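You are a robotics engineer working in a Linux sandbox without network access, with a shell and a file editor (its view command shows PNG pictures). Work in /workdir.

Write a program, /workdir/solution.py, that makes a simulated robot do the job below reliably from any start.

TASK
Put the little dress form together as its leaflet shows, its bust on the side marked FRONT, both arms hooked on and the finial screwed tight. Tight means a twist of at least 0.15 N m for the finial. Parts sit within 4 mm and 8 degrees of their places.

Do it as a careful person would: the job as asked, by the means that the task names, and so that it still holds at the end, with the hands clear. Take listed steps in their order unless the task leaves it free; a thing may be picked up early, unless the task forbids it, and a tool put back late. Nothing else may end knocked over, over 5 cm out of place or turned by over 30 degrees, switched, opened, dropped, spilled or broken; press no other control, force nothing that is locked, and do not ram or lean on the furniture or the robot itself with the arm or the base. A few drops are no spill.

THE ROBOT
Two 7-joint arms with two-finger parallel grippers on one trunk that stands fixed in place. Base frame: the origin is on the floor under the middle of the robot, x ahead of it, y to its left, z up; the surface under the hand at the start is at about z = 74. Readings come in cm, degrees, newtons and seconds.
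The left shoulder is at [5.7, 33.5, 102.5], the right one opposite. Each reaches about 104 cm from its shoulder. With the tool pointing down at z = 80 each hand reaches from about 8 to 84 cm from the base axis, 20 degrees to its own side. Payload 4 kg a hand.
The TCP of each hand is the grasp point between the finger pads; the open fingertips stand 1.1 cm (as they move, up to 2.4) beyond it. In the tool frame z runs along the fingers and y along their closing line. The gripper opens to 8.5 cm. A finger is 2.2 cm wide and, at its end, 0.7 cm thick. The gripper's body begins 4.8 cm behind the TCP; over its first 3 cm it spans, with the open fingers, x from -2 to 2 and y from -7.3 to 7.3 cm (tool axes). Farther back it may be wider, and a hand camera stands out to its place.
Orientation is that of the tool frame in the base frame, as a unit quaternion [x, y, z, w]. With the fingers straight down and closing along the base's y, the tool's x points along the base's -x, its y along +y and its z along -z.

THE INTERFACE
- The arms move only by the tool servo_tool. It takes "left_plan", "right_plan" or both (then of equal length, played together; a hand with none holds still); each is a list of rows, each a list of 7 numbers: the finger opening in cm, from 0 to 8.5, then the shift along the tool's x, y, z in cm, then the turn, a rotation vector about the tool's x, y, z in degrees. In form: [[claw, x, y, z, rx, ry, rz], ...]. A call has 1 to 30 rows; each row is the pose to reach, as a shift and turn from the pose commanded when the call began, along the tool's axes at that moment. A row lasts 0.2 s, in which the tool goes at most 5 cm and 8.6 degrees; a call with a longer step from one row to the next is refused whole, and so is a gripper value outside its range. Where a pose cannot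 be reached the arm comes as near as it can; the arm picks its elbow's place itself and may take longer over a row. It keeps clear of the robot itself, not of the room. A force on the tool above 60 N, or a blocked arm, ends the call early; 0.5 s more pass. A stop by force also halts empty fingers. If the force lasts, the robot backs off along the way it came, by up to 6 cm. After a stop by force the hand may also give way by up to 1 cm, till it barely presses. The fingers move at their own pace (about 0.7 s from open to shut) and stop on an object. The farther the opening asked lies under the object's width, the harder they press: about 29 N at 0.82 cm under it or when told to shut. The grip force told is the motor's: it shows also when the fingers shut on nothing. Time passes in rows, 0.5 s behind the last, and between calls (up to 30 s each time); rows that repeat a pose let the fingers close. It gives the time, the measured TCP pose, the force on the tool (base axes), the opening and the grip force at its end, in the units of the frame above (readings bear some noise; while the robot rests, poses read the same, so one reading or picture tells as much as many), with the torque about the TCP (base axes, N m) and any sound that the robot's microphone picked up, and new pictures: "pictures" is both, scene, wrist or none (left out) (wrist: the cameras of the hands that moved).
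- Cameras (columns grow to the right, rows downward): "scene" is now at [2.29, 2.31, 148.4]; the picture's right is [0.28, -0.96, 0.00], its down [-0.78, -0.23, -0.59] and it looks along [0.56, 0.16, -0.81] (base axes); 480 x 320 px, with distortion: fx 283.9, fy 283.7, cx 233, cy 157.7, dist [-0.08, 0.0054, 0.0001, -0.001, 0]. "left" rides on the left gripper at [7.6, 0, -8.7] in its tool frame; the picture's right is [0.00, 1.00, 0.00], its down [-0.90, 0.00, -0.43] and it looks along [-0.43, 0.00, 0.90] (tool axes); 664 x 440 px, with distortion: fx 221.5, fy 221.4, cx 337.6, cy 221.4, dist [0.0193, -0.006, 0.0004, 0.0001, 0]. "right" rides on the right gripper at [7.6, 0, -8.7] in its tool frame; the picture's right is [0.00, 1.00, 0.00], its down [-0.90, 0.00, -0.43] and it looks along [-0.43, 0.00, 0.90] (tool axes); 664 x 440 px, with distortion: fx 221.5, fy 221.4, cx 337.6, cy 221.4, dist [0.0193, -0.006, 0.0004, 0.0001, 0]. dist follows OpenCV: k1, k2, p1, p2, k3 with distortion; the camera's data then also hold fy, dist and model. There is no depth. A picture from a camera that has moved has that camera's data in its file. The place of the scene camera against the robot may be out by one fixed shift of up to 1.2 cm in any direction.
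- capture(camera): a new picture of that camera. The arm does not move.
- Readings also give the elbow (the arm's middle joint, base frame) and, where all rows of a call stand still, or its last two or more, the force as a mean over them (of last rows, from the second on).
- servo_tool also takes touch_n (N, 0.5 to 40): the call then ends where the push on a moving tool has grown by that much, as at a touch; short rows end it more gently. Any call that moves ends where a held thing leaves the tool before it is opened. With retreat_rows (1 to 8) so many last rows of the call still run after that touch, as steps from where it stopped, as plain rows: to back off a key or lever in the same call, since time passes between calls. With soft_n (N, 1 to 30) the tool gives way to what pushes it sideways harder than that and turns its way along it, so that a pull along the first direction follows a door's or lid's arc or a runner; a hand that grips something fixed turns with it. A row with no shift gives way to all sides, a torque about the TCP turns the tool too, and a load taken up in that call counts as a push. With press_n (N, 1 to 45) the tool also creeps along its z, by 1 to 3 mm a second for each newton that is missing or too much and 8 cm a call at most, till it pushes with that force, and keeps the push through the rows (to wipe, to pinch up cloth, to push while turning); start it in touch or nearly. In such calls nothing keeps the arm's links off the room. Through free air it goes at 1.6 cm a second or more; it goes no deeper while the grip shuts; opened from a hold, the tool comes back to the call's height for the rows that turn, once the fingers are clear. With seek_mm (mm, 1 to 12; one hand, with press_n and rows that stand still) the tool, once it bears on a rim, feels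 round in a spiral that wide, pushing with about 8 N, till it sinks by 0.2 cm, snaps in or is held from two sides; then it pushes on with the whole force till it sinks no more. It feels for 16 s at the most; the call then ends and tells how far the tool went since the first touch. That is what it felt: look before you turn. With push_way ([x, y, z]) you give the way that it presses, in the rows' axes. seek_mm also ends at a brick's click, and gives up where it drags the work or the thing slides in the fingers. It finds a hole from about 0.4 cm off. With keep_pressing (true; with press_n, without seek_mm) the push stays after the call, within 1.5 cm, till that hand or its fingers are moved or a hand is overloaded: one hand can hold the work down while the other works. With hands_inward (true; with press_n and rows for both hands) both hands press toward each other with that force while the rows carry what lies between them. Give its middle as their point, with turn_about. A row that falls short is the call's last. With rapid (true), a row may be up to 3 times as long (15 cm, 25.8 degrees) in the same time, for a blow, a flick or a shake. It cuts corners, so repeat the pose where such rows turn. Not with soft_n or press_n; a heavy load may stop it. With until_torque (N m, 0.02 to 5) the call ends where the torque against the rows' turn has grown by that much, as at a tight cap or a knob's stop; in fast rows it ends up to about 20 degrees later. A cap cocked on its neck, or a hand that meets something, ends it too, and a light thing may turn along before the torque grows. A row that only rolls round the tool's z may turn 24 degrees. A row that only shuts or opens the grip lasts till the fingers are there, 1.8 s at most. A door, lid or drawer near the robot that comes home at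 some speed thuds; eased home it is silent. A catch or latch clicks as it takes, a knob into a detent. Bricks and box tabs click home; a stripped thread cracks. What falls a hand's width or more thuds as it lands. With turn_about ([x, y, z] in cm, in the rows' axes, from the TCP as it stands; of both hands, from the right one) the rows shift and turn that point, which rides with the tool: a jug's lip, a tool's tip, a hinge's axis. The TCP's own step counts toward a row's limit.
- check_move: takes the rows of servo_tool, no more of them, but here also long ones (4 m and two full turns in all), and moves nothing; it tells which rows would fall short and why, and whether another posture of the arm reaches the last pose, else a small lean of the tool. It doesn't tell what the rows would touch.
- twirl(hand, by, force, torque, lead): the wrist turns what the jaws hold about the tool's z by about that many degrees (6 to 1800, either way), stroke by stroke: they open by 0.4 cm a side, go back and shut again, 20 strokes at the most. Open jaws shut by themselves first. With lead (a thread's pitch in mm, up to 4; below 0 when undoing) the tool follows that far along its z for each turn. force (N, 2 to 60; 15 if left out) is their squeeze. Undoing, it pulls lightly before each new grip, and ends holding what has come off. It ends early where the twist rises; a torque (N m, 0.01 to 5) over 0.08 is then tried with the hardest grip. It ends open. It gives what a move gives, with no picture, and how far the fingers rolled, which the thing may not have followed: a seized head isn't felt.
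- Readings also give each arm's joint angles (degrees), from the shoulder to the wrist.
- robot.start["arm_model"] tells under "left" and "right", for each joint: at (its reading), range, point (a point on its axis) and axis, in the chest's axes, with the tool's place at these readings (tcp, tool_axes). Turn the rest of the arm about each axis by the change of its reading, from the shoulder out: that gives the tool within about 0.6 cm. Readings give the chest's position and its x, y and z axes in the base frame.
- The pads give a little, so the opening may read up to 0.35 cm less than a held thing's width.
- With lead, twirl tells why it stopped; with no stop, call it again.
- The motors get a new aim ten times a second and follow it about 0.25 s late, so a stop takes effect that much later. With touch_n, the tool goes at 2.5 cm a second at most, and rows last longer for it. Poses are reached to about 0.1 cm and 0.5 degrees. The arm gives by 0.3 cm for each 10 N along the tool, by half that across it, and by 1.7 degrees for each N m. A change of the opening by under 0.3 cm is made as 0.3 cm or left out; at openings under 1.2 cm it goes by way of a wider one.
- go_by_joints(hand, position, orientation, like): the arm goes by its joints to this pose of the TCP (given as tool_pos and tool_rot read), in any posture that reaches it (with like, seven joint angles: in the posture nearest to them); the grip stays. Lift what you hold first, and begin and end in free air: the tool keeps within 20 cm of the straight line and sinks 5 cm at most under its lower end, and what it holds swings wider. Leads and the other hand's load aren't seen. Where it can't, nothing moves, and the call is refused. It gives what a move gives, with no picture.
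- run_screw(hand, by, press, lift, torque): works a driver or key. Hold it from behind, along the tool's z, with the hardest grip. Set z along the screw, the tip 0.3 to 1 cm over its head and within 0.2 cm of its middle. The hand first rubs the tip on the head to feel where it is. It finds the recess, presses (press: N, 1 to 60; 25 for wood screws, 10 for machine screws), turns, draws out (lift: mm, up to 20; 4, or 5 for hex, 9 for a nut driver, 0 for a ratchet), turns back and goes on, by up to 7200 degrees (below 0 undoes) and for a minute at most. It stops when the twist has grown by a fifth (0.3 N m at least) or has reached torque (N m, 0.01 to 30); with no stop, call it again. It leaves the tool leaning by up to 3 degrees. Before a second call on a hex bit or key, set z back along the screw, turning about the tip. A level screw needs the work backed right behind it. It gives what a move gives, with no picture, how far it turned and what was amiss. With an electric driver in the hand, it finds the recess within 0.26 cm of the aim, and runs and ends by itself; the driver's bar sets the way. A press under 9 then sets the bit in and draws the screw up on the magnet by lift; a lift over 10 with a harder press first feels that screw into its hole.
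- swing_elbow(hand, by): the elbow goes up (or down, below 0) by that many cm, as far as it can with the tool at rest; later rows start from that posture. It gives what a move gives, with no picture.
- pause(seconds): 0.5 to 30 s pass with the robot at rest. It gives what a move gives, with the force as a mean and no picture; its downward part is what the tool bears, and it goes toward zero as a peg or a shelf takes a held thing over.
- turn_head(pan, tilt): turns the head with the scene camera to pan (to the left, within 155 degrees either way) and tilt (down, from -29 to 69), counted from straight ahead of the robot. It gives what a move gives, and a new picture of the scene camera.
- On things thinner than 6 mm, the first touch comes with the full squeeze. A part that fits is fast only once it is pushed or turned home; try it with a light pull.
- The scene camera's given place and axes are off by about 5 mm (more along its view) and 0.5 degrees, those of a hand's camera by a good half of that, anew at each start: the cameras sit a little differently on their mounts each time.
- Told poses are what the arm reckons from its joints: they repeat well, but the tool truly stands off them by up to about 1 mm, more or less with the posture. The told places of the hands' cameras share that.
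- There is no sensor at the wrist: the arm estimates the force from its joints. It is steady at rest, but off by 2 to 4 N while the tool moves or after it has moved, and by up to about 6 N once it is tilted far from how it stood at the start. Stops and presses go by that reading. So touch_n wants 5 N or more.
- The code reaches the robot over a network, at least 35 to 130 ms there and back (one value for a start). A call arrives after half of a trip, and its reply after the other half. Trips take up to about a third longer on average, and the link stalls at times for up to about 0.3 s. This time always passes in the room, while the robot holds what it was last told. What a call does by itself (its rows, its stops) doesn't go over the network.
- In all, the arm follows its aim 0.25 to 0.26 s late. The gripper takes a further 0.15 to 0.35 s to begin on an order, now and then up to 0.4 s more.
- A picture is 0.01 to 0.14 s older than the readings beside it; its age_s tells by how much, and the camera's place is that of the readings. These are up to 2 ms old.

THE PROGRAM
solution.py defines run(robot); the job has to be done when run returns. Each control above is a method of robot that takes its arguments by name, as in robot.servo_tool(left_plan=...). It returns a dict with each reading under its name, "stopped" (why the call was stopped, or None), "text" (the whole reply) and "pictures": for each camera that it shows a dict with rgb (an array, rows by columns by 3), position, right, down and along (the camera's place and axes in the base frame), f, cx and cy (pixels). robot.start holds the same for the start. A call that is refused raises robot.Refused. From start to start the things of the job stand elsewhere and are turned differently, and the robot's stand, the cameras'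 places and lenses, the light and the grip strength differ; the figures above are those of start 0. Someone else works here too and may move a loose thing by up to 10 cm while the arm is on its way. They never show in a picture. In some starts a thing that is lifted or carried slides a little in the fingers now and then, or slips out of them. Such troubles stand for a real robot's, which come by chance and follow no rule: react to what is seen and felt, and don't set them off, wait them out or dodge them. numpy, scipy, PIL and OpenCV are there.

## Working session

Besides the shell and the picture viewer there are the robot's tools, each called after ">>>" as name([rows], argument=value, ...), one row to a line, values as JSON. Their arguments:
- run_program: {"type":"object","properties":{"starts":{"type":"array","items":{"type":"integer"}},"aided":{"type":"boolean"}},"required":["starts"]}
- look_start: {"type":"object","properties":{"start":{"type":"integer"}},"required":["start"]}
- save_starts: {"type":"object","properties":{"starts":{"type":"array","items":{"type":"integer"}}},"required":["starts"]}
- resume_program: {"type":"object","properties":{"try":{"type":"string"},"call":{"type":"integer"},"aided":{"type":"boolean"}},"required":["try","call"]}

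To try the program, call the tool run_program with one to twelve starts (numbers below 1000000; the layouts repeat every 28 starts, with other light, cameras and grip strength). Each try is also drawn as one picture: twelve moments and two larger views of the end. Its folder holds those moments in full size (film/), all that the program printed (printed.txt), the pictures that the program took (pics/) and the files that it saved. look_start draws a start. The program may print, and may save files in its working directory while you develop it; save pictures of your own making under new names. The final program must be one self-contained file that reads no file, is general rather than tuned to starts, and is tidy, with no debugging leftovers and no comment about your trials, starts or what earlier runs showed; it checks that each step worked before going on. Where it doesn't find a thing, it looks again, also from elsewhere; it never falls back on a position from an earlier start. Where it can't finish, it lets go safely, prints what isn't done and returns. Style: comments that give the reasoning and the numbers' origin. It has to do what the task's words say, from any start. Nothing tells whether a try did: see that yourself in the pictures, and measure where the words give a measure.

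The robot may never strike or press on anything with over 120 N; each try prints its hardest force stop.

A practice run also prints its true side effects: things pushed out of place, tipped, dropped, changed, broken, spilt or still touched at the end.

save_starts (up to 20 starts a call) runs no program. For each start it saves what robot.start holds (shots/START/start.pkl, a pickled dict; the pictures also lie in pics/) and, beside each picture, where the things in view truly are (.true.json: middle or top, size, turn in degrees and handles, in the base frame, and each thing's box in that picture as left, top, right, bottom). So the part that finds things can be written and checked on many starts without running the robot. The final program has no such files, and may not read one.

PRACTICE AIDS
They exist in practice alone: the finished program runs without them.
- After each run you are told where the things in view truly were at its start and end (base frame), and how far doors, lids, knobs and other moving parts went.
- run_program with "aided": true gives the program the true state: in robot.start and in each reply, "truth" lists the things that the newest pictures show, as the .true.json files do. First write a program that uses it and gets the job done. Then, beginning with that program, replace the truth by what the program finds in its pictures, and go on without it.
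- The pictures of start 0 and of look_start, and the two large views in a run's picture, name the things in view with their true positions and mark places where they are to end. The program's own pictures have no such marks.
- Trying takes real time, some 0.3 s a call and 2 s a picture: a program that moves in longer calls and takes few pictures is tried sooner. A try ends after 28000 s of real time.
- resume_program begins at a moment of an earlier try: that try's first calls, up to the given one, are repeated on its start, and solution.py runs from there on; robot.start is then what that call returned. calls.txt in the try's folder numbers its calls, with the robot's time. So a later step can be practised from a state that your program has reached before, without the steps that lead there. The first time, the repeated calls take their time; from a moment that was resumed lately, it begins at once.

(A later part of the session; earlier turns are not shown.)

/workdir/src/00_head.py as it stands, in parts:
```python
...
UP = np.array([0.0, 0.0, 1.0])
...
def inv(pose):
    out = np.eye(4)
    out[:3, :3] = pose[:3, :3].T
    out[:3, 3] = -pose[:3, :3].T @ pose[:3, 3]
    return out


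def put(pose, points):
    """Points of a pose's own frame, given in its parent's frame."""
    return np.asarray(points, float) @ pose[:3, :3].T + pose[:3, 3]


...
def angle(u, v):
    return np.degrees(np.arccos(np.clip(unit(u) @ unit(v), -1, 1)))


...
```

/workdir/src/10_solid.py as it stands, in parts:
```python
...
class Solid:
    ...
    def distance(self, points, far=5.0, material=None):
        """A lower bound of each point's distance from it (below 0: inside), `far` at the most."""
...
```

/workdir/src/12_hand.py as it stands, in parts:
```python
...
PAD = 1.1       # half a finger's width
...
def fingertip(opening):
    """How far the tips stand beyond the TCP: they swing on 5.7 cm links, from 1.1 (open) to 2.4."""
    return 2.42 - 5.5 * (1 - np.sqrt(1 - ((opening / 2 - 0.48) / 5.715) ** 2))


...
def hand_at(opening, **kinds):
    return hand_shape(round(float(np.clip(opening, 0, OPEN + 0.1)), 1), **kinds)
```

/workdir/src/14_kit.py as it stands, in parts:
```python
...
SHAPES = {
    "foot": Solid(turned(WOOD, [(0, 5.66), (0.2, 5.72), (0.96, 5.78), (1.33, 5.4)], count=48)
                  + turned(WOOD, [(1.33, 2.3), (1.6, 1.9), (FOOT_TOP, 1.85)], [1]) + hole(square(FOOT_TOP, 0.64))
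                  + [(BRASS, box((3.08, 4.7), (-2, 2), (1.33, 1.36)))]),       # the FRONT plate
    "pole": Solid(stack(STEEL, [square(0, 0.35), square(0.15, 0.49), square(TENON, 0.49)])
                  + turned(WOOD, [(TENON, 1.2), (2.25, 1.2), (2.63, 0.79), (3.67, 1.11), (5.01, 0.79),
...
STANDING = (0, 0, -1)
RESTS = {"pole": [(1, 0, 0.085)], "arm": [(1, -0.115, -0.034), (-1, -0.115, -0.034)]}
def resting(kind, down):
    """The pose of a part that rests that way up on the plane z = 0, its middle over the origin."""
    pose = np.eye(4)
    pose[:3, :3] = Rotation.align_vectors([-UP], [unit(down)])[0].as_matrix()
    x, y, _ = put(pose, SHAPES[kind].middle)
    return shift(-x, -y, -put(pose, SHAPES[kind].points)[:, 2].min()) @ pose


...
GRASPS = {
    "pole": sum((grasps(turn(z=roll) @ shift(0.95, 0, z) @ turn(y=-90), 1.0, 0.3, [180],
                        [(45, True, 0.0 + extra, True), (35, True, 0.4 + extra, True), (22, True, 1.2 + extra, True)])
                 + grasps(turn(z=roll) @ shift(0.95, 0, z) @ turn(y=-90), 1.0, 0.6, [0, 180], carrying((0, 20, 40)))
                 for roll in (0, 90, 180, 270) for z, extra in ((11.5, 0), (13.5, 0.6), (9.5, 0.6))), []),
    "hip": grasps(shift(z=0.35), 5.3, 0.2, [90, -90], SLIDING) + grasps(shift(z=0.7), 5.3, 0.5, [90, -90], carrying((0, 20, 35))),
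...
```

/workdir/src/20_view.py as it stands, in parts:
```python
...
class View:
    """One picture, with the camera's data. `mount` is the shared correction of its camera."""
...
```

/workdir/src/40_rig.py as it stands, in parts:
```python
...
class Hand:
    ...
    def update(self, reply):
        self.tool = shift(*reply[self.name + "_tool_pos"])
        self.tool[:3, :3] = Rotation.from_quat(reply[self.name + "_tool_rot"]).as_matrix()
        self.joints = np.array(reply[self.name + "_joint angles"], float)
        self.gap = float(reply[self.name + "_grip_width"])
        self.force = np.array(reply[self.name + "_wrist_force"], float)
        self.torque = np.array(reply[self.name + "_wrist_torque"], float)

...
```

```bash
cd /workdir && cat src/40_rig.py src/50_eyes.py dev/hooks.py dev/t_survey.py
```

```text
# ---------------------------------------------------------------- moving and looking

class Slipped(Trouble):
    """The part is no longer between the fingers."""


class Hand:
    """One arm with its gripper and camera."""

    def __init__(self, start, name):
        self.name, self.chain = name, Chain(start, name)
        self.mount = np.zeros(6)        # the camera's true pose in its told frame
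        self.aim = None                 # the pose last commanded
        self.opening = OPEN             # the opening last commanded
        self.load = None                # the Thing in its fingers,
        self.held = None                # that thing's pose in the tool frame,
        self.width = None               # and its width there
        self.update(start)
        self.aim = self.tool

    def update(self, reply):
        self.tool = shift(*reply[self.name + "_tool_pos"])
        self.tool[:3, :3] = Rotation.from_quat(reply[self.name + "_tool_rot"]).as_matrix()
        self.joints = np.array(reply[self.name + "_joint angles"], float)
        self.gap = float(reply[self.name + "_grip_width"])
        self.force = np.array(reply[self.name + "_wrist_force"], float)
        self.torque = np.array(reply[self.name + "_wrist_torque"], float)

    def solids(self, with_camera=True):
        load = [(self.load.solid, self.tool @ self.held)] if self.load else []
        return [(hand_at(self.gap, with_camera=with_camera), self.tool)] + load


# The links between the joints' points (and the tool's back end), with their radii and a margin.
LINKS = ((1, 3, 6.0), (3, 5, 5.5), (5, 6, 4.8))
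TRUNK = np.array([(0, 0, z) for z in range(80, 156, 5)], float)     # the mast with the head on it


class Rig:
    """The robot, and what it knows of the table."""

    def __init__(self, robot):
        self.robot = robot
        self.hands = {name: Hand(robot.start, name) for name in HANDS}
        self.things = {name: Thing(name, name.split()[0]) for name in
                       ("foot", "bust", "hip", "waist", "pole", "arm 1", "arm 2", "finial", "cap")}
        self.room = None

    def other(self, hand):
        return self.hands[OTHER[hand.name]]

    def call(self, control, **arguments):
        try:
            reply = getattr(self.robot, control)(**arguments)
        except self.robot.Refused as refusal:
            raise Trouble(f"{control} was refused: {refusal}") from None
        for hand in self.hands.values():
            hand.update(reply)
        return reply

    def known(self, *but):
        """(solid, pose) of the parts that are neither lost nor held."""
        return [(t.solid, t.pose) for t in self.things.values() if t.pose is not None and t not in but]

    # ------------------------------------------------------------ looking

    def view_of(self, hand, picture):
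        view = View(picture, hand.mount, hand.tool, hand.gap)
        view.hides = hand.solids(with_camera=False) + self.other(hand).solids()
        return view

    def look(self, hand):
        return self.view_of(hand, self.call("capture", camera=hand.name)["pictures"][hand.name])

    # ------------------------------------------------------------ keeping clear

    def obstacles(self, *but, beside=None):
        """Points on everything to keep clear of; with `beside`, on that hand's fellow too."""
        solids = self.known(*but) + (self.other(beside).solids() if beside else [])
        clutter = [self.room.clutter] if self.room else []
        return np.vstack([np.zeros((0, 3))] + clutter + [put(pose, solid.skin) for solid, pose in solids])

    def hand_clearance(self, poses, opening, points):
        """The least distance of the hand in these poses from the points and walls, and from the table."""
        shape, least, lowest = hand_at(opening), 5.0, np.inf
        for pose in poses:
            least = min(least, shape.distance(put(inv(pose), points), 3.0).min(initial=5.0))
            if self.room:
                table, walls = self.room.distance(put(pose, shape.points))
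                least, lowest = min(least, walls.min()), min(lowest, table.min())
        return least, lowest

    def load_clearance(self, solid, poses, points):
        least = 5.0
        for pose in poses:
            least = min(least, solid.distance(put(inv(pose), points), 3.0).min(initial=5.0),
                        self.room.distance(put(pose, solid.points))[1].min())
        return least

    def link_clearance(self, hand, path, points, fellow=None):
        """The least distance of the arm's links from the points, the room and the other arm."""
        def balls(chain, joints):
            at = chain.forward(joints)[1]
            steps = np.linspace(0, 1, 8)[:, None]
            centres = np.concatenate([at[:, a, None] + steps * (at[:, b] - at[:, a])[:, None] for a, b, _ in LINKS], 1)
            return centres.reshape(-1, 3), np.tile(np.repeat([r for *_, r in LINKS], len(steps)), len(at))
        centres, radii = balls(hand.chain, path)
        least = (cKDTree(TRUNK).query(centres)[0] - radii - 12).min()
        if len(points):
            least = min(least, (cKDTree(points[::2]).query(centres)[0] - radii).min())
        if self.room:
            least = min(least, (np.minimum(*self.room.distance(centres)) - radii).min())
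        if fellow is not None:
            theirs, their_radii = balls(self.other(hand).chain, fellow)
            tools = hand.chain.forward(path)[0]
            body = np.concatenate([put(tool, [(0, 0, -6), (0, 0, -14)]) for tool in tools])
            centres, radii = np.vstack([centres, body]), np.r_[radii, np.full(len(body), 8.0)]
            least = min(least, (np.linalg.norm(centres[:, None] - theirs, axis=2) - radii[:, None] - their_radii).min())
        return least

    def clearance(self, hand, path, points):
        """The least room that the arm, hand and load have along a row of postures."""
        poses = hand.chain.forward(path)[0]
        least = min(self.link_clearance(hand, path, points, self.other(hand).joints),
                    *self.hand_clearance(poses, max(hand.gap, hand.opening), points))
        if hand.load:
            poses = poses @ hand.held
            least = min(least, self.load_clearance(hand.load.solid, poses, points),
                        min(put(pose, hand.load.solid.points)[:, 2].min() for pose in poses) - self.room.table)
        return least

    # ------------------------------------------------------------ short moves

    def servo(self, hand, poses, **options):
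        """Leads the tool through these poses. Gives why it stopped early, or None."""
        poses = list(poses) + [poses[-1]] * 2       # two more rows let it settle
        for first in range(0, len(poses), 30):
            part, base = poses[first:first + 30], hand.aim
            rows = [[float(hand.opening), *six(inv(base) @ pose).tolist()] for pose in part]
            stopped = self.call("servo_tool", pictures="none", **{hand.name + "_plan": rows}, **options)["stopped"]
            hand.aim = part[-1]
            if stopped:     # the aim then lies on the rows' line, as far along as the tool got
                line = [p for a, b in zip([base] + part, part) for p in between(a, b, 0.02, 0.2)]
                hand.aim = min(line, key=lambda pose: np.dot(gap(pose, hand.tool), (1, 0.1)))
            self.check_load(hand)
            if stopped:
                return stopped
        return None

    def move(self, hand, goal, step=3.0, **options):
        return self.servo(hand, between(hand.aim, goal, step), **options)

    def move_free(self, hand, goal, step=2.0):
        """A straight move on which nothing ought to be met."""
        stopped = self.move(hand, goal, step)
        distance, turned_by = gap(hand.tool, goal)
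        if stopped or distance > 0.6 or turned_by > 3:
            hand.aim = hand.aim if stopped else hand.tool
            raise Trouble(f"the {hand.name} hand ended {distance:.1f} cm short of its goal ({stopped})")

    def true_aim(self, hand, goal):
        """What to command so that the readings, which trail the aim a little, come to `goal`."""
        return placed(hand.aim @ inv(hand.tool) @ goal, goal[:3, 3] + hand.aim[:3, 3] - hand.tool[:3, 3])

    def grip(self, hand, opening):
        hand.opening = float(np.clip(opening, 0, OPEN))
        self.call("servo_tool", pictures="none", **{hand.name + "_plan": [[hand.opening] + [0.0] * 6] * 4})

    def check_load(self, hand):
        """The pads give by 0.35 cm at the most, so fingers that have shut further are empty."""
        if hand.load and hand.gap < hand.width - 0.55:
            lost, hand.load = hand.load, None
            lost.last_seen = put(hand.tool @ hand.held, lost.solid.middle)
            raise Slipped(f"the {lost.name} has slipped out of the {hand.name} hand")

    # ------------------------------------------------------------ long moves

    def route(self, hand, goal):
        """Postures to pass on the way to a posture, joined by straight lines in the joints.

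        The shortest clear chain is sought among both ends, raised or drawn back by various amounts.
        """
        chain, points = hand.chain, self.obstacles(beside=hand)
        nodes = [hand.joints, goal]
        for joints in nodes[:2]:
            tool = chain.forward(joints)[0][0]
            home = (44, chain.side * 18, tool[2, 3]) - tool[:3, 3]
            for back, rise in ((0, 6), (0, 14), (0.3, 8), (0.6, 8), (0.6, 18), (1, 12), (1, 24), (-0.3, 10)):
                path = chain.follow(joints, between(tool, shift(*(back * home + rise * UP)) @ tool, 6.0))
                if path is not None:
                    nodes.append(path[-1])
        nodes += [np.r_[(a[:6] + b[:6]) / 2, c[6]] for a, b in zip(nodes[5:7], nodes[:-3:-1]) for c in (a, b)]
        rooms = [self.clearance(hand, node[None], points) for node in nodes]
        tips = chain.forward(nodes)[0][:, :3, 3]
        cost = {(a, b): 8 + np.linalg.norm(tips[a] - tips[b]) + 0.15 * np.abs(nodes[a] - nodes[b]).max()
                for a, b in itertools.permutations(range(len(nodes)), 2)
                if all(k < 2 or rooms[k] > 2 for k in (a, b))}
        checked = set()
        while True:
            best = {0: (0.0, [0])}
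            for _ in range(4):
                for (a, b), length in cost.items():
                    if a in best and best[a][0] + length < best.get(b, (np.inf,))[0]:
                        best[b] = (best[a][0] + length, best[a][1] + [b])
            if 1 not in best:
                return None
            order = best[1][1]
            for a, b in zip(order, order[1:]):
                if (a, b) not in checked:
                    count = int(np.abs(nodes[a] - nodes[b]) @ (0.5, 0.5, 0.35, 0.35, 0.2, 0.2, 0.1) / 1.2) + 2
                    path = np.linspace(nodes[a], nodes[b], count)
                    if self.clearance(hand, path, points) < min(2.0, 0.8 * rooms[a] - 0.1, 0.8 * rooms[b] - 0.1):
                        del cost[a, b]
                        break
                    checked.add((a, b))
            else:
                return [nodes[k] for k in order[1:]]

    def travel(self, hand, joints):
        """Takes the arm to a posture; the other arm makes way if it has to."""
        if np.abs(joints - hand.joints).max() < 0.5:
            return
        stops = self.route(hand, joints)
        if stops is None and not self.other(hand).load and self.park(self.other(hand)):
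            stops = self.route(hand, joints)
        if stops is None:
            raise Trouble(f"the {hand.name} arm finds no clear way")
        for stop in stops:
            # Short legs hold the robot to the line that was checked.
            count = int((np.abs(stop - hand.joints) / (35, 35, 45, 45, 60, 45, 110)).max()) + 1
            for posture in np.linspace(hand.joints, stop, count + 1)[1:]:
                goal = hand.chain.forward(posture)[0][0]
                stopped = self.call("go_by_joints", hand=hand.name, position=goal[:3, 3].tolist(), like=posture.tolist(),
                                    orientation=Rotation.from_matrix(goal[:3, :3]).as_quat().tolist())["stopped"]
                arrived = not stopped and gap(hand.tool, goal)[0] < 0.6
                hand.aim = goal if arrived else hand.tool
                self.check_load(hand)
                if not arrived:
                    raise Trouble(f"the {hand.name} arm was stopped on its way ({stopped})")

    def posture_for(self, hand, poses, points, fellow=None):
        """A posture for the first pose from which the arm can go straight on through the others."""
        line = [p for a, b in zip(poses, poses[1:]) for p in between(a, b)]
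        for joints in hand.chain.postures(poses[0])[:5]:
            path = hand.chain.follow(joints, [poses[0]] + line)
            if path is not None and self.link_clearance(hand, path, points, fellow) > 1.5:
                return joints
        return None

    def go_to(self, hand, *poses):
        """Takes the tool to the first pose, in a posture that suits the others too."""
        joints = self.posture_for(hand, poses, self.obstacles())
        if joints is None:
            raise Trouble(f"the {hand.name} arm has no posture for its next move")
        fellow, ahead = self.other(hand), hand.chain.follow(joints, [poses[0], *poses])
        ahead = joints[None] if ahead is None else ahead
        if not fellow.load:
            theirs = np.vstack([put(pose, solid.skin) for solid, pose in fellow.solids()])
            if min(self.link_clearance(hand, ahead, theirs, fellow.joints),
                   self.hand_clearance(poses, OPEN, theirs)[0]) < 2.9:
                self.park(fellow)
        self.travel(hand, joints)

    def park(self, hand):
        """Draws a hand back before its own shoulder, high over the table. Tells if it had to move."""
        side = hand.chain.side
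        if hand.tool[0, 3] < 41 and side * hand.tool[1, 3] > 29 and hand.tool[2, 3] > 102:
            return False
        options = [self.posture_for(hand, [placed(lean(side * head, 0), (38, side * 33, 105))], self.obstacles())
                   for head in (90, 180, 270)]
        self.travel(hand, min((j for j in options if j is not None), key=lambda j: abs(j[6] - hand.joints[6])))
        return True


# ---------------------------------------------------------------- keeping track of the parts

TABLE = 74.0        # as told; the survey measures it again


class Watch(Rig):
    """Finds the parts, and looks at them again whenever it matters."""

    def sweep(self, hand, stations):
        """Pictures from high over the table; each station is (x, y, z, head, tilt, flip), left-handed."""
        views, side = [], hand.chain.side
        self.grip(hand, OPEN)
        for x, y, z, head, tilt, flip in stations:
            try:
                self.go_to(hand, placed(lean(side * head, tilt, flip), (x, side * y, z)))
            except Trouble as trouble:
                print(f"A viewpoint is left out: {trouble}.")
                continue
            self.servo(hand, [hand.aim])
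            views.append(self.look(hand))
        return views

    def find(self, views, hull, allowed=True):
        """Seeks all lost parts in these views, the large ones first."""
        for thing in self.things.values():
            if thing.pose is None and all(hand.load is not thing for hand in self.hands.values()):
                fit = search(thing.kind, hull, views, self.room.cells & allowed, self.known())
                thing.pose = fit.pose if fit else None

    def survey(self):
        """Maps the table, finds the parts, and calibrates both hands' cameras on them."""
        views = [self.view_of(hand, self.robot.start["pictures"][hand.name]) for hand in self.hands.values()]
        mounts = [hand.mount for hand in self.hands.values()]
        adjust([], views, (12, 8, 5, 3), mounts=mounts)
        self.room = Room(Hull(views, TABLE))
        self.room.back = max(self.room.back, 80.0)
        # The hand turns by half a turn on the way, which tells a camera's errors from a part's place.
        for hand in self.hands.values():
            views += self.sweep(hand, [(50, 20, 102, 90, 0, False), (67, 27, 100, 0, 25, True),
                                       (66, 6, 98, 0, 30, True), (52, 8, 96, 180, 0, False)])
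            self.park(hand)
        hull = Hull(views, TABLE)
        self.room = Room(hull)
        self.find(views, hull)
        found = [thing for thing in self.things.values() if thing.pose is not None]
        fits = [on_table(thing.kind, thing.pose) for thing in found]
        for fit in fits:
            fit.slack[2] = 0.2
        adjust(fits, views, (4, 3, 2, 2), mounts=mounts)
        for thing, fit in zip(found, fits):
            thing.pose = fit.pose
        self.room.note_clutter(Hull(views, TABLE), self.known())


# ---- development hooks (not part of the final program)
import pickle, time
np.set_printoptions(precision=2,suppress=True,linewidth=200)
TRUE={'square pole':'pole','hip section':'hip','waist section':'waist','bust section':'bust','padded arm':'arm','neck cap':'cap','finial':'finial','dress form foot':'foot'}
LOG=dict(views=[],fits=[]); TRUTH={}
def note_truth(r):
    T={}
    for t in r.get('truth') or []:
        if t['name'] in TRUE: T.setdefault(TRUE[t['name']],[]).append(t)
    TRUTH.update(T)
def versus(kind,pose):
    if pose is None: return 'LOST'
    m=put(pose,SHAPES[kind].middle); s=f'{m} z-axis {pose[:3,2].round(3)} yaw {heading(pose[:3,0]):.1f}'
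    if kind in TRUTH:
        t=min(TRUTH[kind],key=lambda t:np.linalg.norm(m-t['centre'])); s+=f" | err {m-t['centre']} true yaw {t['yaw']} tilt {t['tilt']}"
    return s
_call=Rig.call; NCALL=[0]
def call(self,control,**a):
    r=_call(self,control,**a); NCALL[0]+=1; note_truth(r); self.time=r['time_s']
    if r.get('stopped'): print(f'  [{NCALL[0]}] {control} stopped:',r['stopped'][:110],{h.name:h.force for h in self.hands.values()})
    return r
Rig.call=call
_view_of=Rig.view_of
def view_of(self,hand,picture):
    v=_view_of(self,hand,picture); v.id=len(LOG['views'])
    LOG['views'].append(dict(pic=dict(picture),hand=hand.name,tool=hand.tool,gap=hand.gap,mount=hand.mount.copy(),call=NCALL[0],truth=dict(TRUTH),
        load=(hand.load.kind,hand.held) if hand.load else None,other=(self.other(hand).tool,self.other(hand).gap),known={t.name:t.pose for t in self.things.values()}))
    return v
Rig.view_of=view_of
def dump():
    for v in LOG['views']:
        if not isinstance(v['pic']['rgb'],bytes): v['pic']['rgb']=cv2.imencode('.png',v['pic']['rgb'])[1].tobytes()
    pickle.dump(LOG,open('log.pkl','wb'))
def run(robot):
    note_truth(robot.start); w=Watch(robot); t=time.process_time()
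    try:
        w.survey()
        for th in w.things.values(): print(th.name,versus(th.kind,th.pose))
        print({h.name:h.mount for h in w.hands.values()},'back',w.room.back,'left',w.room.left,len(w.room.clutter),'cpu',time.process_time()-t,'t',w.time)
    finally: dump()
```

```bash
cd /workdir && python3 - <<'E'
import re
p='src/40_rig.py'; s=open(p).read()
s=s.replace('''        for hand in self.hands.values():
            hand.update(reply)
        return reply''','''        if control != "capture":        # a picture comes without readings
            for hand in self.hands.values():
                hand.update(reply)
        return reply''')
open(p,'w').write(s)
p='dev/hooks.py'; s=open(p).read()
s=s.replace("self.time=r['time_s']","self.time=r.get('time_s',getattr(self,'time',0))")
open(p,'w').write(s)
E
cat dev/mont.py dev/tools.py tab.py; cat src/*.py dev/hooks.py dev/t_survey.py > solution.py
```

```text
import pickle,cv2,numpy as np,sys
def montage(ims,cols,path):
    h=max(i.shape[0] for i in ims); w=max(i.shape[1] for i in ims)
    rows=(len(ims)+cols-1)//cols
    M=np.zeros((rows*h,cols*w,3),np.uint8)
    for k,i in enumerate(ims):
        if i.ndim==2: i=np.dstack([i]*3)
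        M[(k//cols)*h:(k//cols)*h+i.shape[0],(k%cols)*w:(k%cols)*w+i.shape[1]]=i
    cv2.imwrite(path,M[:,:,::-1])
def label(im,t):
    im=np.ascontiguousarray(im); cv2.putText(im,str(t),(4,16),0,0.55,(255,255,0),1,cv2.LINE_AA); return im
def overlay(rgb,draws,k=3,crop=None,gamma=0.8,pad=12,size=None):
    if crop is None:
        a=np.vstack([d[0] for d in draws]); crop=(*np.maximum(0,a.min(0)-pad).astype(int),*(a.max(0)+pad).astype(int))
    x0,y0,x1,y1=crop; sub=np.asarray(rgb)[y0:y1,x0:x1]
    if size: k=min(size[0]/sub.shape[1],size[1]/sub.shape[0],8)
    im=cv2.resize((255*(sub/255.)**gamma).astype(np.uint8),None,fx=k,fy=k,interpolation=cv2.INTER_CUBIC)
    for u,m,w in draws:
        for a,b,c in zip(u,m,w):
            A=tuple(np.round(((a-[x0,y0]+.5)*k-.5)*8).astype(int).tolist()); B=tuple(np.round(((b-[x0,y0]+.5)*k-.5)*8).astype(int).tolist())
            if c>.3: cv2.line(im,A,B,(0,0,255),1,cv2.LINE_AA,3)
            cv2.circle(im,A,7,(255,0,0) if c>.3 else (255,255,0),-1,cv2.LINE_AA,3)
    return im[::-1,::-1]
import sys; sys.path.insert(0,'dev')
from mont import *
exec(open('dev/base.py').read())
np.set_printoptions(precision=3,suppress=True,linewidth=160)
def proj(s,X):
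    Rm=np.array([s['right'],s['down'],s['along']]); K=np.array([[s['f'],0,s['cx']],[0,s['fy'],s['cy']],[0,0,1]])
    Y=(np.asarray(X,float).reshape(-1,3)-s['position'])@Rm.T
    return cv2.projectPoints(Y,np.zeros(3),np.zeros(3),K,s['dist'])[0].reshape(-1,2)
def ortho(s,o,ex,ey,xr,yr,k=40,gamma=1,grid=1):
    """picture laid onto the plane o + x ex + y ey; y up"""
    xs=np.arange(xr[0],xr[1],1/k); ys=np.arange(yr[1],yr[0],-1/k)
    X=np.asarray(o)+xs[None,:,None]*np.asarray(ex)+ys[:,None,None]*np.asarray(ey)
    u=proj(s,X).reshape(len(ys),len(xs),2).astype(np.float32)
    im=cv2.remap((255*(s['rgb']/255)**gamma).astype(np.uint8),u[...,0],u[...,1],cv2.INTER_CUBIC)
    if grid:
        for x in np.arange(np.ceil(xr[0]/grid)*grid,xr[1],grid):
            for y in np.arange(np.ceil(yr[0]/grid)*grid,yr[1],grid):
                cv2.circle(im,(int(round((x-xr[0])*k)),int(round((yr[1]-y)*k))),2 if abs(x)<1e-6 or abs(y)<1e-6 else 1,(255,0,0) if (round(x/grid)%5 and round(y/grid)%5) else (0,0,255),-1)
    return im
import json,glob,sys,pickle
for s in range(28):
    T={}
    for c in ['scene','left','right']:
        try: d=json.load(open(f'shots/{s}/pics/000_{c}.true.json'))
        except: continue
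        for t in d['things']:
            T[(t['name'],tuple(t['centre']))]=t
    if not T: continue
    st=pickle.load(open(f'shots/{s}/start.pkl','rb'))
    print('==',s,st['left_tool_pos'],st['right_tool_pos'],st['head pan, tilt'],st['chest position'])
    for k in sorted(T):
        t=T[k]; print('   ',t['name'].ljust(16),t['centre'],t['size'],t['yaw'],t['tilt'],{a:b for a,b in t.items() if a not in('name','centre','size','yaw','tilt','box','foot_top_z')})
```

>>> run_program(starts=[12,11], aided=true)

```text
start 12: the program ran to its end; ended at 57 s after 30 calls; force stops 0; side effects: none; picture: runs/010_start12/film.png
truly, at the start (base frame, cm): square pole middle [43.4, 15.4, 75.3], turned -52.0 degrees; hip section middle [76.0, 12.6, 76.3], turned -81.0 degrees; waist section middle [74.6, -0.9, 75.3], turned -77.0 degrees; bust section middle [47.8, -1.1, 78.0], turned 110.0 degrees; padded arm middle [51.0, -12.4, 74.7], turned -66.0 degrees; padded arm middle [66.1, -15.6, 74.7], turned -84.0 degrees; neck cap middle [60.9, 13.8, 74.5], turned -131.0 degrees; finial middle [65.0, -28.1, 75.4], turned 154.0 degrees; dress form foot middle [63.5, 0.0, 75.3], turned -90.0 degrees; pole holder middle [69.5, 25.0, 75.1], turned -90.0 degrees; broken gear middle [59.5, -40.5, 74.6], turned -90.0 degrees; crank middle [66.5, -54.2, 81.7], turned -90.0 degrees
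truly, at the end (base frame, cm): square pole middle [43.4, 15.4, 75.3], turned -52.0 degrees; hip section middle [76.0, 12.6, 76.3], turned -81.0 degrees; waist section middle [74.6, -0.9, 75.3], turned -77.0 degrees; bust section middle [47.8, -1.1, 78.0], turned 110.0 degrees; padded arm middle [51.0, -12.4, 74.7], turned -66.0 degrees; padded arm middle [66.1, -15.6, 74.7], turned -84.0 degrees; neck cap middle [60.9, 13.8, 74.5], turned -131.0 degrees; finial middle [65.0, -28.1, 75.4], turned 154.0 degrees; broken gear middle [59.5, -40.5, 74.6], turned -90.0 degrees; pole holder middle [69.5, 25.0, 75.1], turned -90.0 degrees
foot [63.54 -0.06 75.27] z-axis [-0. -0.  1.] yaw 180.0 | err [ 0.04 -0.06 -0.03] true yaw -90.0 tilt 0
bust [47.76 -1.15 77.86] z-axis [-0.  0.  1.] yaw 19.8 | err [-0.04 -0.05 -0.14] true yaw 110.0 tilt 0
hip [76.06 12.61 76.2 ] z-axis [ 0. -0.  1.] yaw 9.5 | err [ 0.06  0.01 -0.1 ] true yaw -81.0 tilt 0
waist [74.69 -0.96 75.27] z-axis [-0.  0.  1.] yaw 14.6 | err [ 0.09 -0.06 -0.03] true yaw -77.0 tilt 0
pole [43.37 15.41 75.21] z-axis [-0.79 -0.61 -0.09] yaw 37.5 | err [-0.03  0.01 -0.09] true yaw -52.0 tilt 95
arm 1 [ 66.13 -15.68  74.71] z-axis [-0.99 -0.09  0.03] yaw -101.4 | err [ 0.03 -0.08  0.01] true yaw -84.0 tilt 88
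arm 2 [ 51.03 -12.56  74.73] z-axis [-0.92 -0.4   0.03] yaw -84.0 | err [ 0.03 -0.16  0.03] true yaw -66.0 tilt 88
finial [ 65.1  -28.23  75.39] z-axis [-0.  0.  1.] yaw 0.0 | err [ 0.1  -0.13 -0.01] true yaw 154.0 tilt 0
cap [60.89 13.81 74.39] z-axis [-0.  0.  1.] yaw 0.0 | err [-0.01  0.01 -0.11] true yaw -131.0 tilt 0
{'left': array([ 0.16,  0.11, -0.96,  0.26, -0.07,  0.24]), 'right': array([ 0.2 , -0.11,  0.07,  0.09, -0.1 , -0.33])} back 83.5999999999998 left 59.60000000000193 6116 cpu 85.585596099 t 56.9

start 11: the program ran to its end; ended at 55 s after 30 calls; force stops 0; side effects: none; picture: runs/010_start11/film.png
truly, at the start (base frame, cm): square pole middle [75.0, 2.8, 75.7], turned -44.0 degrees; hip section middle [54.6, 18.4, 76.3], turned -93.0 degrees; waist section middle [56.7, 6.1, 75.3], turned -67.0 degrees; bust section middle [56.5, -7.0, 78.0], turned -111.0 degrees; padded arm middle [54.5, -18.1, 74.7], turned -62.0 degrees; padded arm middle [63.0, -30.1, 74.7], turned -93.0 degrees; neck cap middle [73.5, 21.8, 74.5], turned -35.0 degrees; finial middle [77.2, -29.0, 75.4], turned -152.0 degrees; dress form foot middle [68.5, -10.0, 75.3], turned -90.0 degrees
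truly, at the end (base frame, cm): square pole middle [75.0, 2.8, 75.7], turned -44.0 degrees; hip section middle [54.6, 18.4, 76.3], turned -93.0 degrees; waist section middle [56.7, 6.1, 75.3], turned -67.0 degrees; bust section middle [56.5, -7.0, 78.0], turned -111.0 degrees; padded arm middle [54.5, -18.1, 74.7], turned -62.0 degrees; padded arm middle [63.0, -30.1, 74.7], turned -93.0 degrees; neck cap middle [73.5, 21.8, 74.5], turned -35.0 degrees; finial middle [77.2, -29.0, 75.4], turned -152.0 degrees; broken gear middle [64.5, -50.5, 74.6], turned -90.0 degrees
foot [ 68.45 -10.04  75.25] z-axis [-0.  0.  1.] yaw 179.9 | err [-0.05 -0.04 -0.05] true yaw -90.0 tilt 0
bust [56.4  -7.06 77.89] z-axis [-0. -0.  1.] yaw 158.8 | err [-0.1  -0.06 -0.11] true yaw -111.0 tilt 0
hip [54.61 18.44 76.17] z-axis [ 0. -0.  1.] yaw -3.4 | err [ 0.01  0.04 -0.13] true yaw -93.0 tilt 0
waist [56.69  6.05 75.16] z-axis [0. 0. 1.] yaw 23.1 | err [-0.01 -0.05 -0.14] true yaw -67.0 tilt 0
pole [74.99  2.83 75.62] z-axis [-0.7  -0.72 -0.01] yaw 31.1 | err [-0.01  0.03 -0.08] true yaw -44.0 tilt 91
arm 1 [ 62.93 -30.26  74.66] z-axis [-1.    0.05  0.04] yaw -110.9 | err [-0.07 -0.16 -0.04] true yaw -93.0 tilt 88
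arm 2 [ 54.37 -18.17  74.69] z-axis [-0.89 -0.46  0.04] yaw -80.8 | err [-0.13 -0.07 -0.01] true yaw -62.0 tilt 88
finial [ 77.22 -29.05  75.38] z-axis [0. 0. 1.] yaw -0.0 | err [ 0.02 -0.05 -0.02] true yaw -152.0 tilt 0
cap [73.44 21.77 74.4 ] z-axis [0. 0. 1.] yaw 0.0 | err [-0.06 -0.03 -0.1 ] true yaw -35.0 tilt 0
{'left': array([ 0.13, -0.03, -0.53,  0.41,  0.12,  0.13]), 'right': array([ 0.31, -0.  , -0.11,  0.06,  0.12,  0.11])} back 89.19999999999978 left 49.600000000001785 5036 cpu 96.46634154499999 t 55.5
```

```bash
cd /workdir && cat > dev/lib.py <<'E'
import glob,pickle,sys,time
sys.path.insert(0,'dev')
for _f in sorted(glob.glob('src/*.py')): exec(compile(open(_f).read(),_f,'exec'))
from mont import *
np.set_printoptions(precision=2,suppress=True,linewidth=200)
def load_log(d):
    L=pickle.load(open(d+'/log.pkl','rb'))
    for v in L['views']: v['pic']['rgb']=cv2.imdecode(np.frombuffer(v['pic']['rgb'],np.uint8),1)
    return L
def as_view(v,mount=None):
    w=View(v['pic'],v['mount'] if mount is None else mount,v['tool'],v['gap'])
    w.hides=[(hand_at(v['gap'],with_camera=False),v['tool']),(hand_at(v['other'][1]),v['other'][0])]
    return w
E
cat > t.py <<'E'
exec(open('dev/lib.py').read())
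for kind,gs in GRASPS.items():
    S=SHAPES[kind]; rest=resting(kind,RESTS.get(kind,[STANDING])[0]); seen=set()
    for g in gs:
        tool=rest@g.tool
        low=put(tool,hand_at(g.width).points)[:,2].min()
        pts=put(inv(g.tool),S.skin)
        d=hand_at(g.width+2).distance(pts).min(); d2=hand_at(g.width,with_pads=False).distance(pts).min()
        # contact: part points within the pad's outline and near the pad plane
        tip=fingertip(g.width); c=pts[(abs(pts[:,0])<PAD)&(pts[:,2]<tip)&(pts[:,2]>tip-3.75)]
        key=(round(angle(tool[:3,2],-UP)),round(low,1),g.final,round(g.cost,1))
        if key in seen or low<-1: continue
        seen.add(key); print(kind,key,'open clear %.2f shut clear %.2f'%(d,d2),'width seen %.2f'%(np.ptp(c[:,1]) if len(c) else 0),g.width,'TCP in part',g.tool[:3,3])
E
python3 t.py
```

```text
pole (50, np.float64(0.5), True, 0.0) open clear 1.01 shut clear 0.59 width seen 0.98 1.0 TCP in part [-1.54 -0.   12.73]
pole (40, np.float64(0.4), True, 0.4) open clear 1.01 shut clear 0.61 width seen 0.98 1.0 TCP in part [-1.66 -0.   12.29]
pole (27, np.float64(0.4), True, 1.2) open clear 1.01 shut clear 0.61 width seen 0.98 1.0 TCP in part [-1.71 -0.   11.69]
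pole (5, np.float64(0.3), False, 0.0) open clear 1.01 shut clear 0.61 width seen 0.98 1.0 TCP in part [-1.47  0.   11.5 ]
pole (15, np.float64(0.5), False, 0.7) open clear 1.01 shut clear 0.61 width seen 0.98 1.0 TCP in part [-1.7   0.   11.11]
pole (35, np.float64(0.5), False, 1.3) open clear 1.01 shut clear 0.61 width seen 0.98 1.0 TCP in part [-1.61  0.   10.19]
pole (25, np.float64(0.4), False, 0.7) open clear 1.01 shut clear 0.61 width seen 0.98 1.0 TCP in part [-1.7  -0.   11.89]
pole (45, np.float64(0.4), False, 1.3) open clear 1.01 shut clear 0.61 width seen 0.98 1.0 TCP in part [-1.61 -0.   12.81]
pole (50, np.float64(0.3), True, 0.6) open clear 1.01 shut clear 0.61 width seen 0.98 1.0 TCP in part [-1.54 -0.   14.73]
pole (40, np.float64(0.3), True, 1.0) open clear 1.01 shut clear 0.61 width seen 0.98 1.0 TCP in part [-1.66 -0.   14.29]
pole (27, np.float64(0.2), True, 1.8) open clear 1.01 shut clear 0.61 width seen 0.98 1.0 TCP in part [-1.71 -0.   13.69]
pole (5, np.float64(0.1), False, 0.0) open clear 1.01 shut clear 0.61 width seen 0.98 1.0 TCP in part [-1.47  0.   13.5 ]
pole (15, np.float64(0.3), False, 0.7) open clear 1.01 shut clear 0.61 width seen 0.98 1.0 TCP in part [-1.7   0.   13.11]
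pole (35, np.float64(0.3), False, 1.3) open clear 1.01 shut clear 0.61 width seen 0.98 1.0 TCP in part [-1.61  0.   12.19]
pole (25, np.float64(0.2), False, 0.7) open clear 1.01 shut clear 0.61 width seen 0.98 1.0 TCP in part [-1.7  -0.   13.89]
pole (45, np.float64(0.2), False, 1.3) open clear 1.01 shut clear 0.61 width seen 0.98 1.0 TCP in part [-1.61 -0.   14.81]
pole (50, np.float64(0.6), True, 0.6) open clear 1.01 shut clear 0.57 width seen 0.98 1.0 TCP in part [-1.54 -0.   10.73]
pole (40, np.float64(0.6), True, 1.0) open clear 1.01 shut clear 0.61 width seen 0.98 1.0 TCP in part [-1.66 -0.   10.29]
pole (27, np.float64(0.6), True, 1.8) open clear 1.01 shut clear 0.61 width seen 0.98 1.0 TCP in part [-1.71 -0.    9.69]
pole (5, np.float64(0.5), False, 0.0) open clear 1.01 shut clear 0.61 width seen 0.98 1.0 TCP in part [-1.47  0.    9.5 ]
pole (15, np.float64(0.6), False, 0.7) open clear 0.87 shut clear 0.61 width seen 0.98 1.0 TCP in part [-1.7   0.    9.11]
pole (35, np.float64(0.7), False, 1.3) open clear 0.43 shut clear 0.01 width seen 0.98 1.0 TCP in part [-1.61  0.    8.19]
pole (25, np.float64(0.5), False, 0.7) open clear 1.01 shut clear 0.61 width seen 0.98 1.0 TCP in part [-1.7  -0.    9.89]
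pole (45, np.float64(0.6), False, 1.3) open clear 1.01 shut clear 0.61 width seen 0.98 1.0 TCP in part [-1.61 -0.   10.81]
hip (44, np.float64(0.5), True, 0) open clear 1.01 shut clear 0.51 width seen 5.28 5.3 TCP in part [-0.   -0.8   2.56]
hip (52, np.float64(0.5), True, 1) open clear 1.01 shut clear 0.56 width seen 5.28 5.3 TCP in part [-0.   -1.11  2.45]
hip (0, np.float64(0.7), False, 0.0) open clear 1.01 shut clear 0.50 width seen 5.28 5.3 TCP in part [-0.   -0.    2.71]
hip (20, np.float64(0.8), False, 0.7) open clear 1.01 shut clear 0.53 width seen 5.28 5.3 TCP in part [-0.   -0.15  2.96]
hip (35, np.float64(0.8), False, 1.2) open clear 1.01 shut clear 0.59 width seen 5.28 5.3 TCP in part [-0.   -0.75  2.98]
waist (44, np.float64(0.4), True, 0) open clear 1.02 shut clear 0.60 width seen 4.36 4.4 TCP in part [-0.   -0.51  2.62]
waist (52, np.float64(0.4), True, 1) open clear 1.02 shut clear 0.60 width seen 4.36 4.4 TCP in part [-0.   -0.83  2.5 ]
waist (0, np.float64(0.3), False, 0.0) open clear 1.02 shut clear 0.62 width seen 4.36 4.4 TCP in part [-0.   -0.    2.46]
waist (20, np.float64(0.4), False, 0.7) open clear 1.02 shut clear 0.62 width seen 4.36 4.4 TCP in part [0.   0.09 2.71]
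waist (35, np.float64(0.4), False, 1.2) open clear 1.02 shut clear 0.62 width seen 4.36 4.4 TCP in part [-0.   -0.54  2.7 ]
bust (0, np.float64(7.0), True, 0.3) open clear 0.52 shut clear 0.40 width seen 2.99 2.65 TCP in part [-0.    0.    9.41]
bust (15, np.float64(7.1), True, 0) open clear 0.56 shut clear 0.43 width seen 2.99 2.65 TCP in part [-0.05  0.    9.61]
bust (15, np.float64(7.1), True, 0.3) open clear 0.56 shut clear 0.43 width seen 2.99 2.65 TCP in part [-0.05  0.    9.61]
bust (28, np.float64(7.1), True, 0.3) open clear 0.58 shut clear 0.49 width seen 2.94 2.65 TCP in part [-0.64  0.    9.65]
bust (28, np.float64(7.1), True, 0.6) open clear 0.58 shut clear 0.49 width seen 2.94 2.65 TCP in part [-0.64  0.    9.65]
bust (40, np.float64(7.1), True, 1.2) open clear 0.58 shut clear 0.49 width seen 2.94 2.65 TCP in part [-1.17  0.    9.56]
arm (7, np.float64(0.1), False, 0.0) open clear 0.97 shut clear 0.63 width seen 1.54 1.55 TCP in part [-1.86  1.51 -5.  ]
arm (23, np.float64(0.2), False, 0.7) open clear 0.96 shut clear 0.63 width seen 1.53 1.55 TCP in part [-2.09  1.51 -5.29]
arm (42, np.float64(0.2), False, 1.3) open clear 0.98 shut clear 0.66 width seen 1.48 1.55 TCP in part [-2.01  1.51 -6.21]
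arm (19, np.float64(0.2), False, 0.7) open clear 0.98 shut clear 0.63 width seen 1.53 1.55 TCP in part [-2.09  1.51 -4.71]
arm (39, np.float64(0.2), False, 1.3) open clear 0.95 shut clear 0.63 width seen 1.54 1.55 TCP in part [-2.01  1.51 -3.79]
cap (0, np.float64(0.1), True, 0.2) open clear 0.99 shut clear 0.59 width seen 2.82 2.8 TCP in part [-0.   0.   2.5]
cap (15, np.float64(0.2), True, 0) open clear 0.99 shut clear 0.59 width seen 2.82 2.8 TCP in part [-0.05  0.    2.7 ]
cap (15, np.float64(0.2), True, 0.2) open clear 0.99 shut clear 0.59 width seen 2.82 2.8 TCP in part [-0.05  0.    2.7 ]
cap (28, np.float64(0.2), True, 0.5) open clear 0.99 shut clear 0.59 width seen 2.81 2.8 TCP in part [-0.63  0.    2.74]
cap (28, np.float64(0.2), True, 0.7) open clear 0.99 shut clear 0.59 width seen 2.81 2.8 TCP in part [-0.63  0.    2.74]
finial (0, np.float64(0.6), True, 0) open clear 1.02 shut clear 0.62 width seen 2.46 2.45 TCP in part [-0.    0.    2.97]
finial (15, np.float64(0.6), True, 0.3) open clear 1.02 shut clear 0.62 width seen 2.46 2.45 TCP in part [-0.25  0.    3.18]
finial (15, np.float64(0.6), True, 0.5) open clear 1.02 shut clear 0.62 width seen 2.46 2.45 TCP in part [-0.25  0.    3.18]
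finial (28, np.float64(0.7), True, 0.8) open clear 1.02 shut clear 0.62 width seen 2.46 2.45 TCP in part [-0.84  0.    3.21]
finial (28, np.float64(0.7), True, 1.0) open clear 1.02 shut clear 0.62 width seen 2.46 2.45 TCP in part [-0.84  0.    3.21]
```

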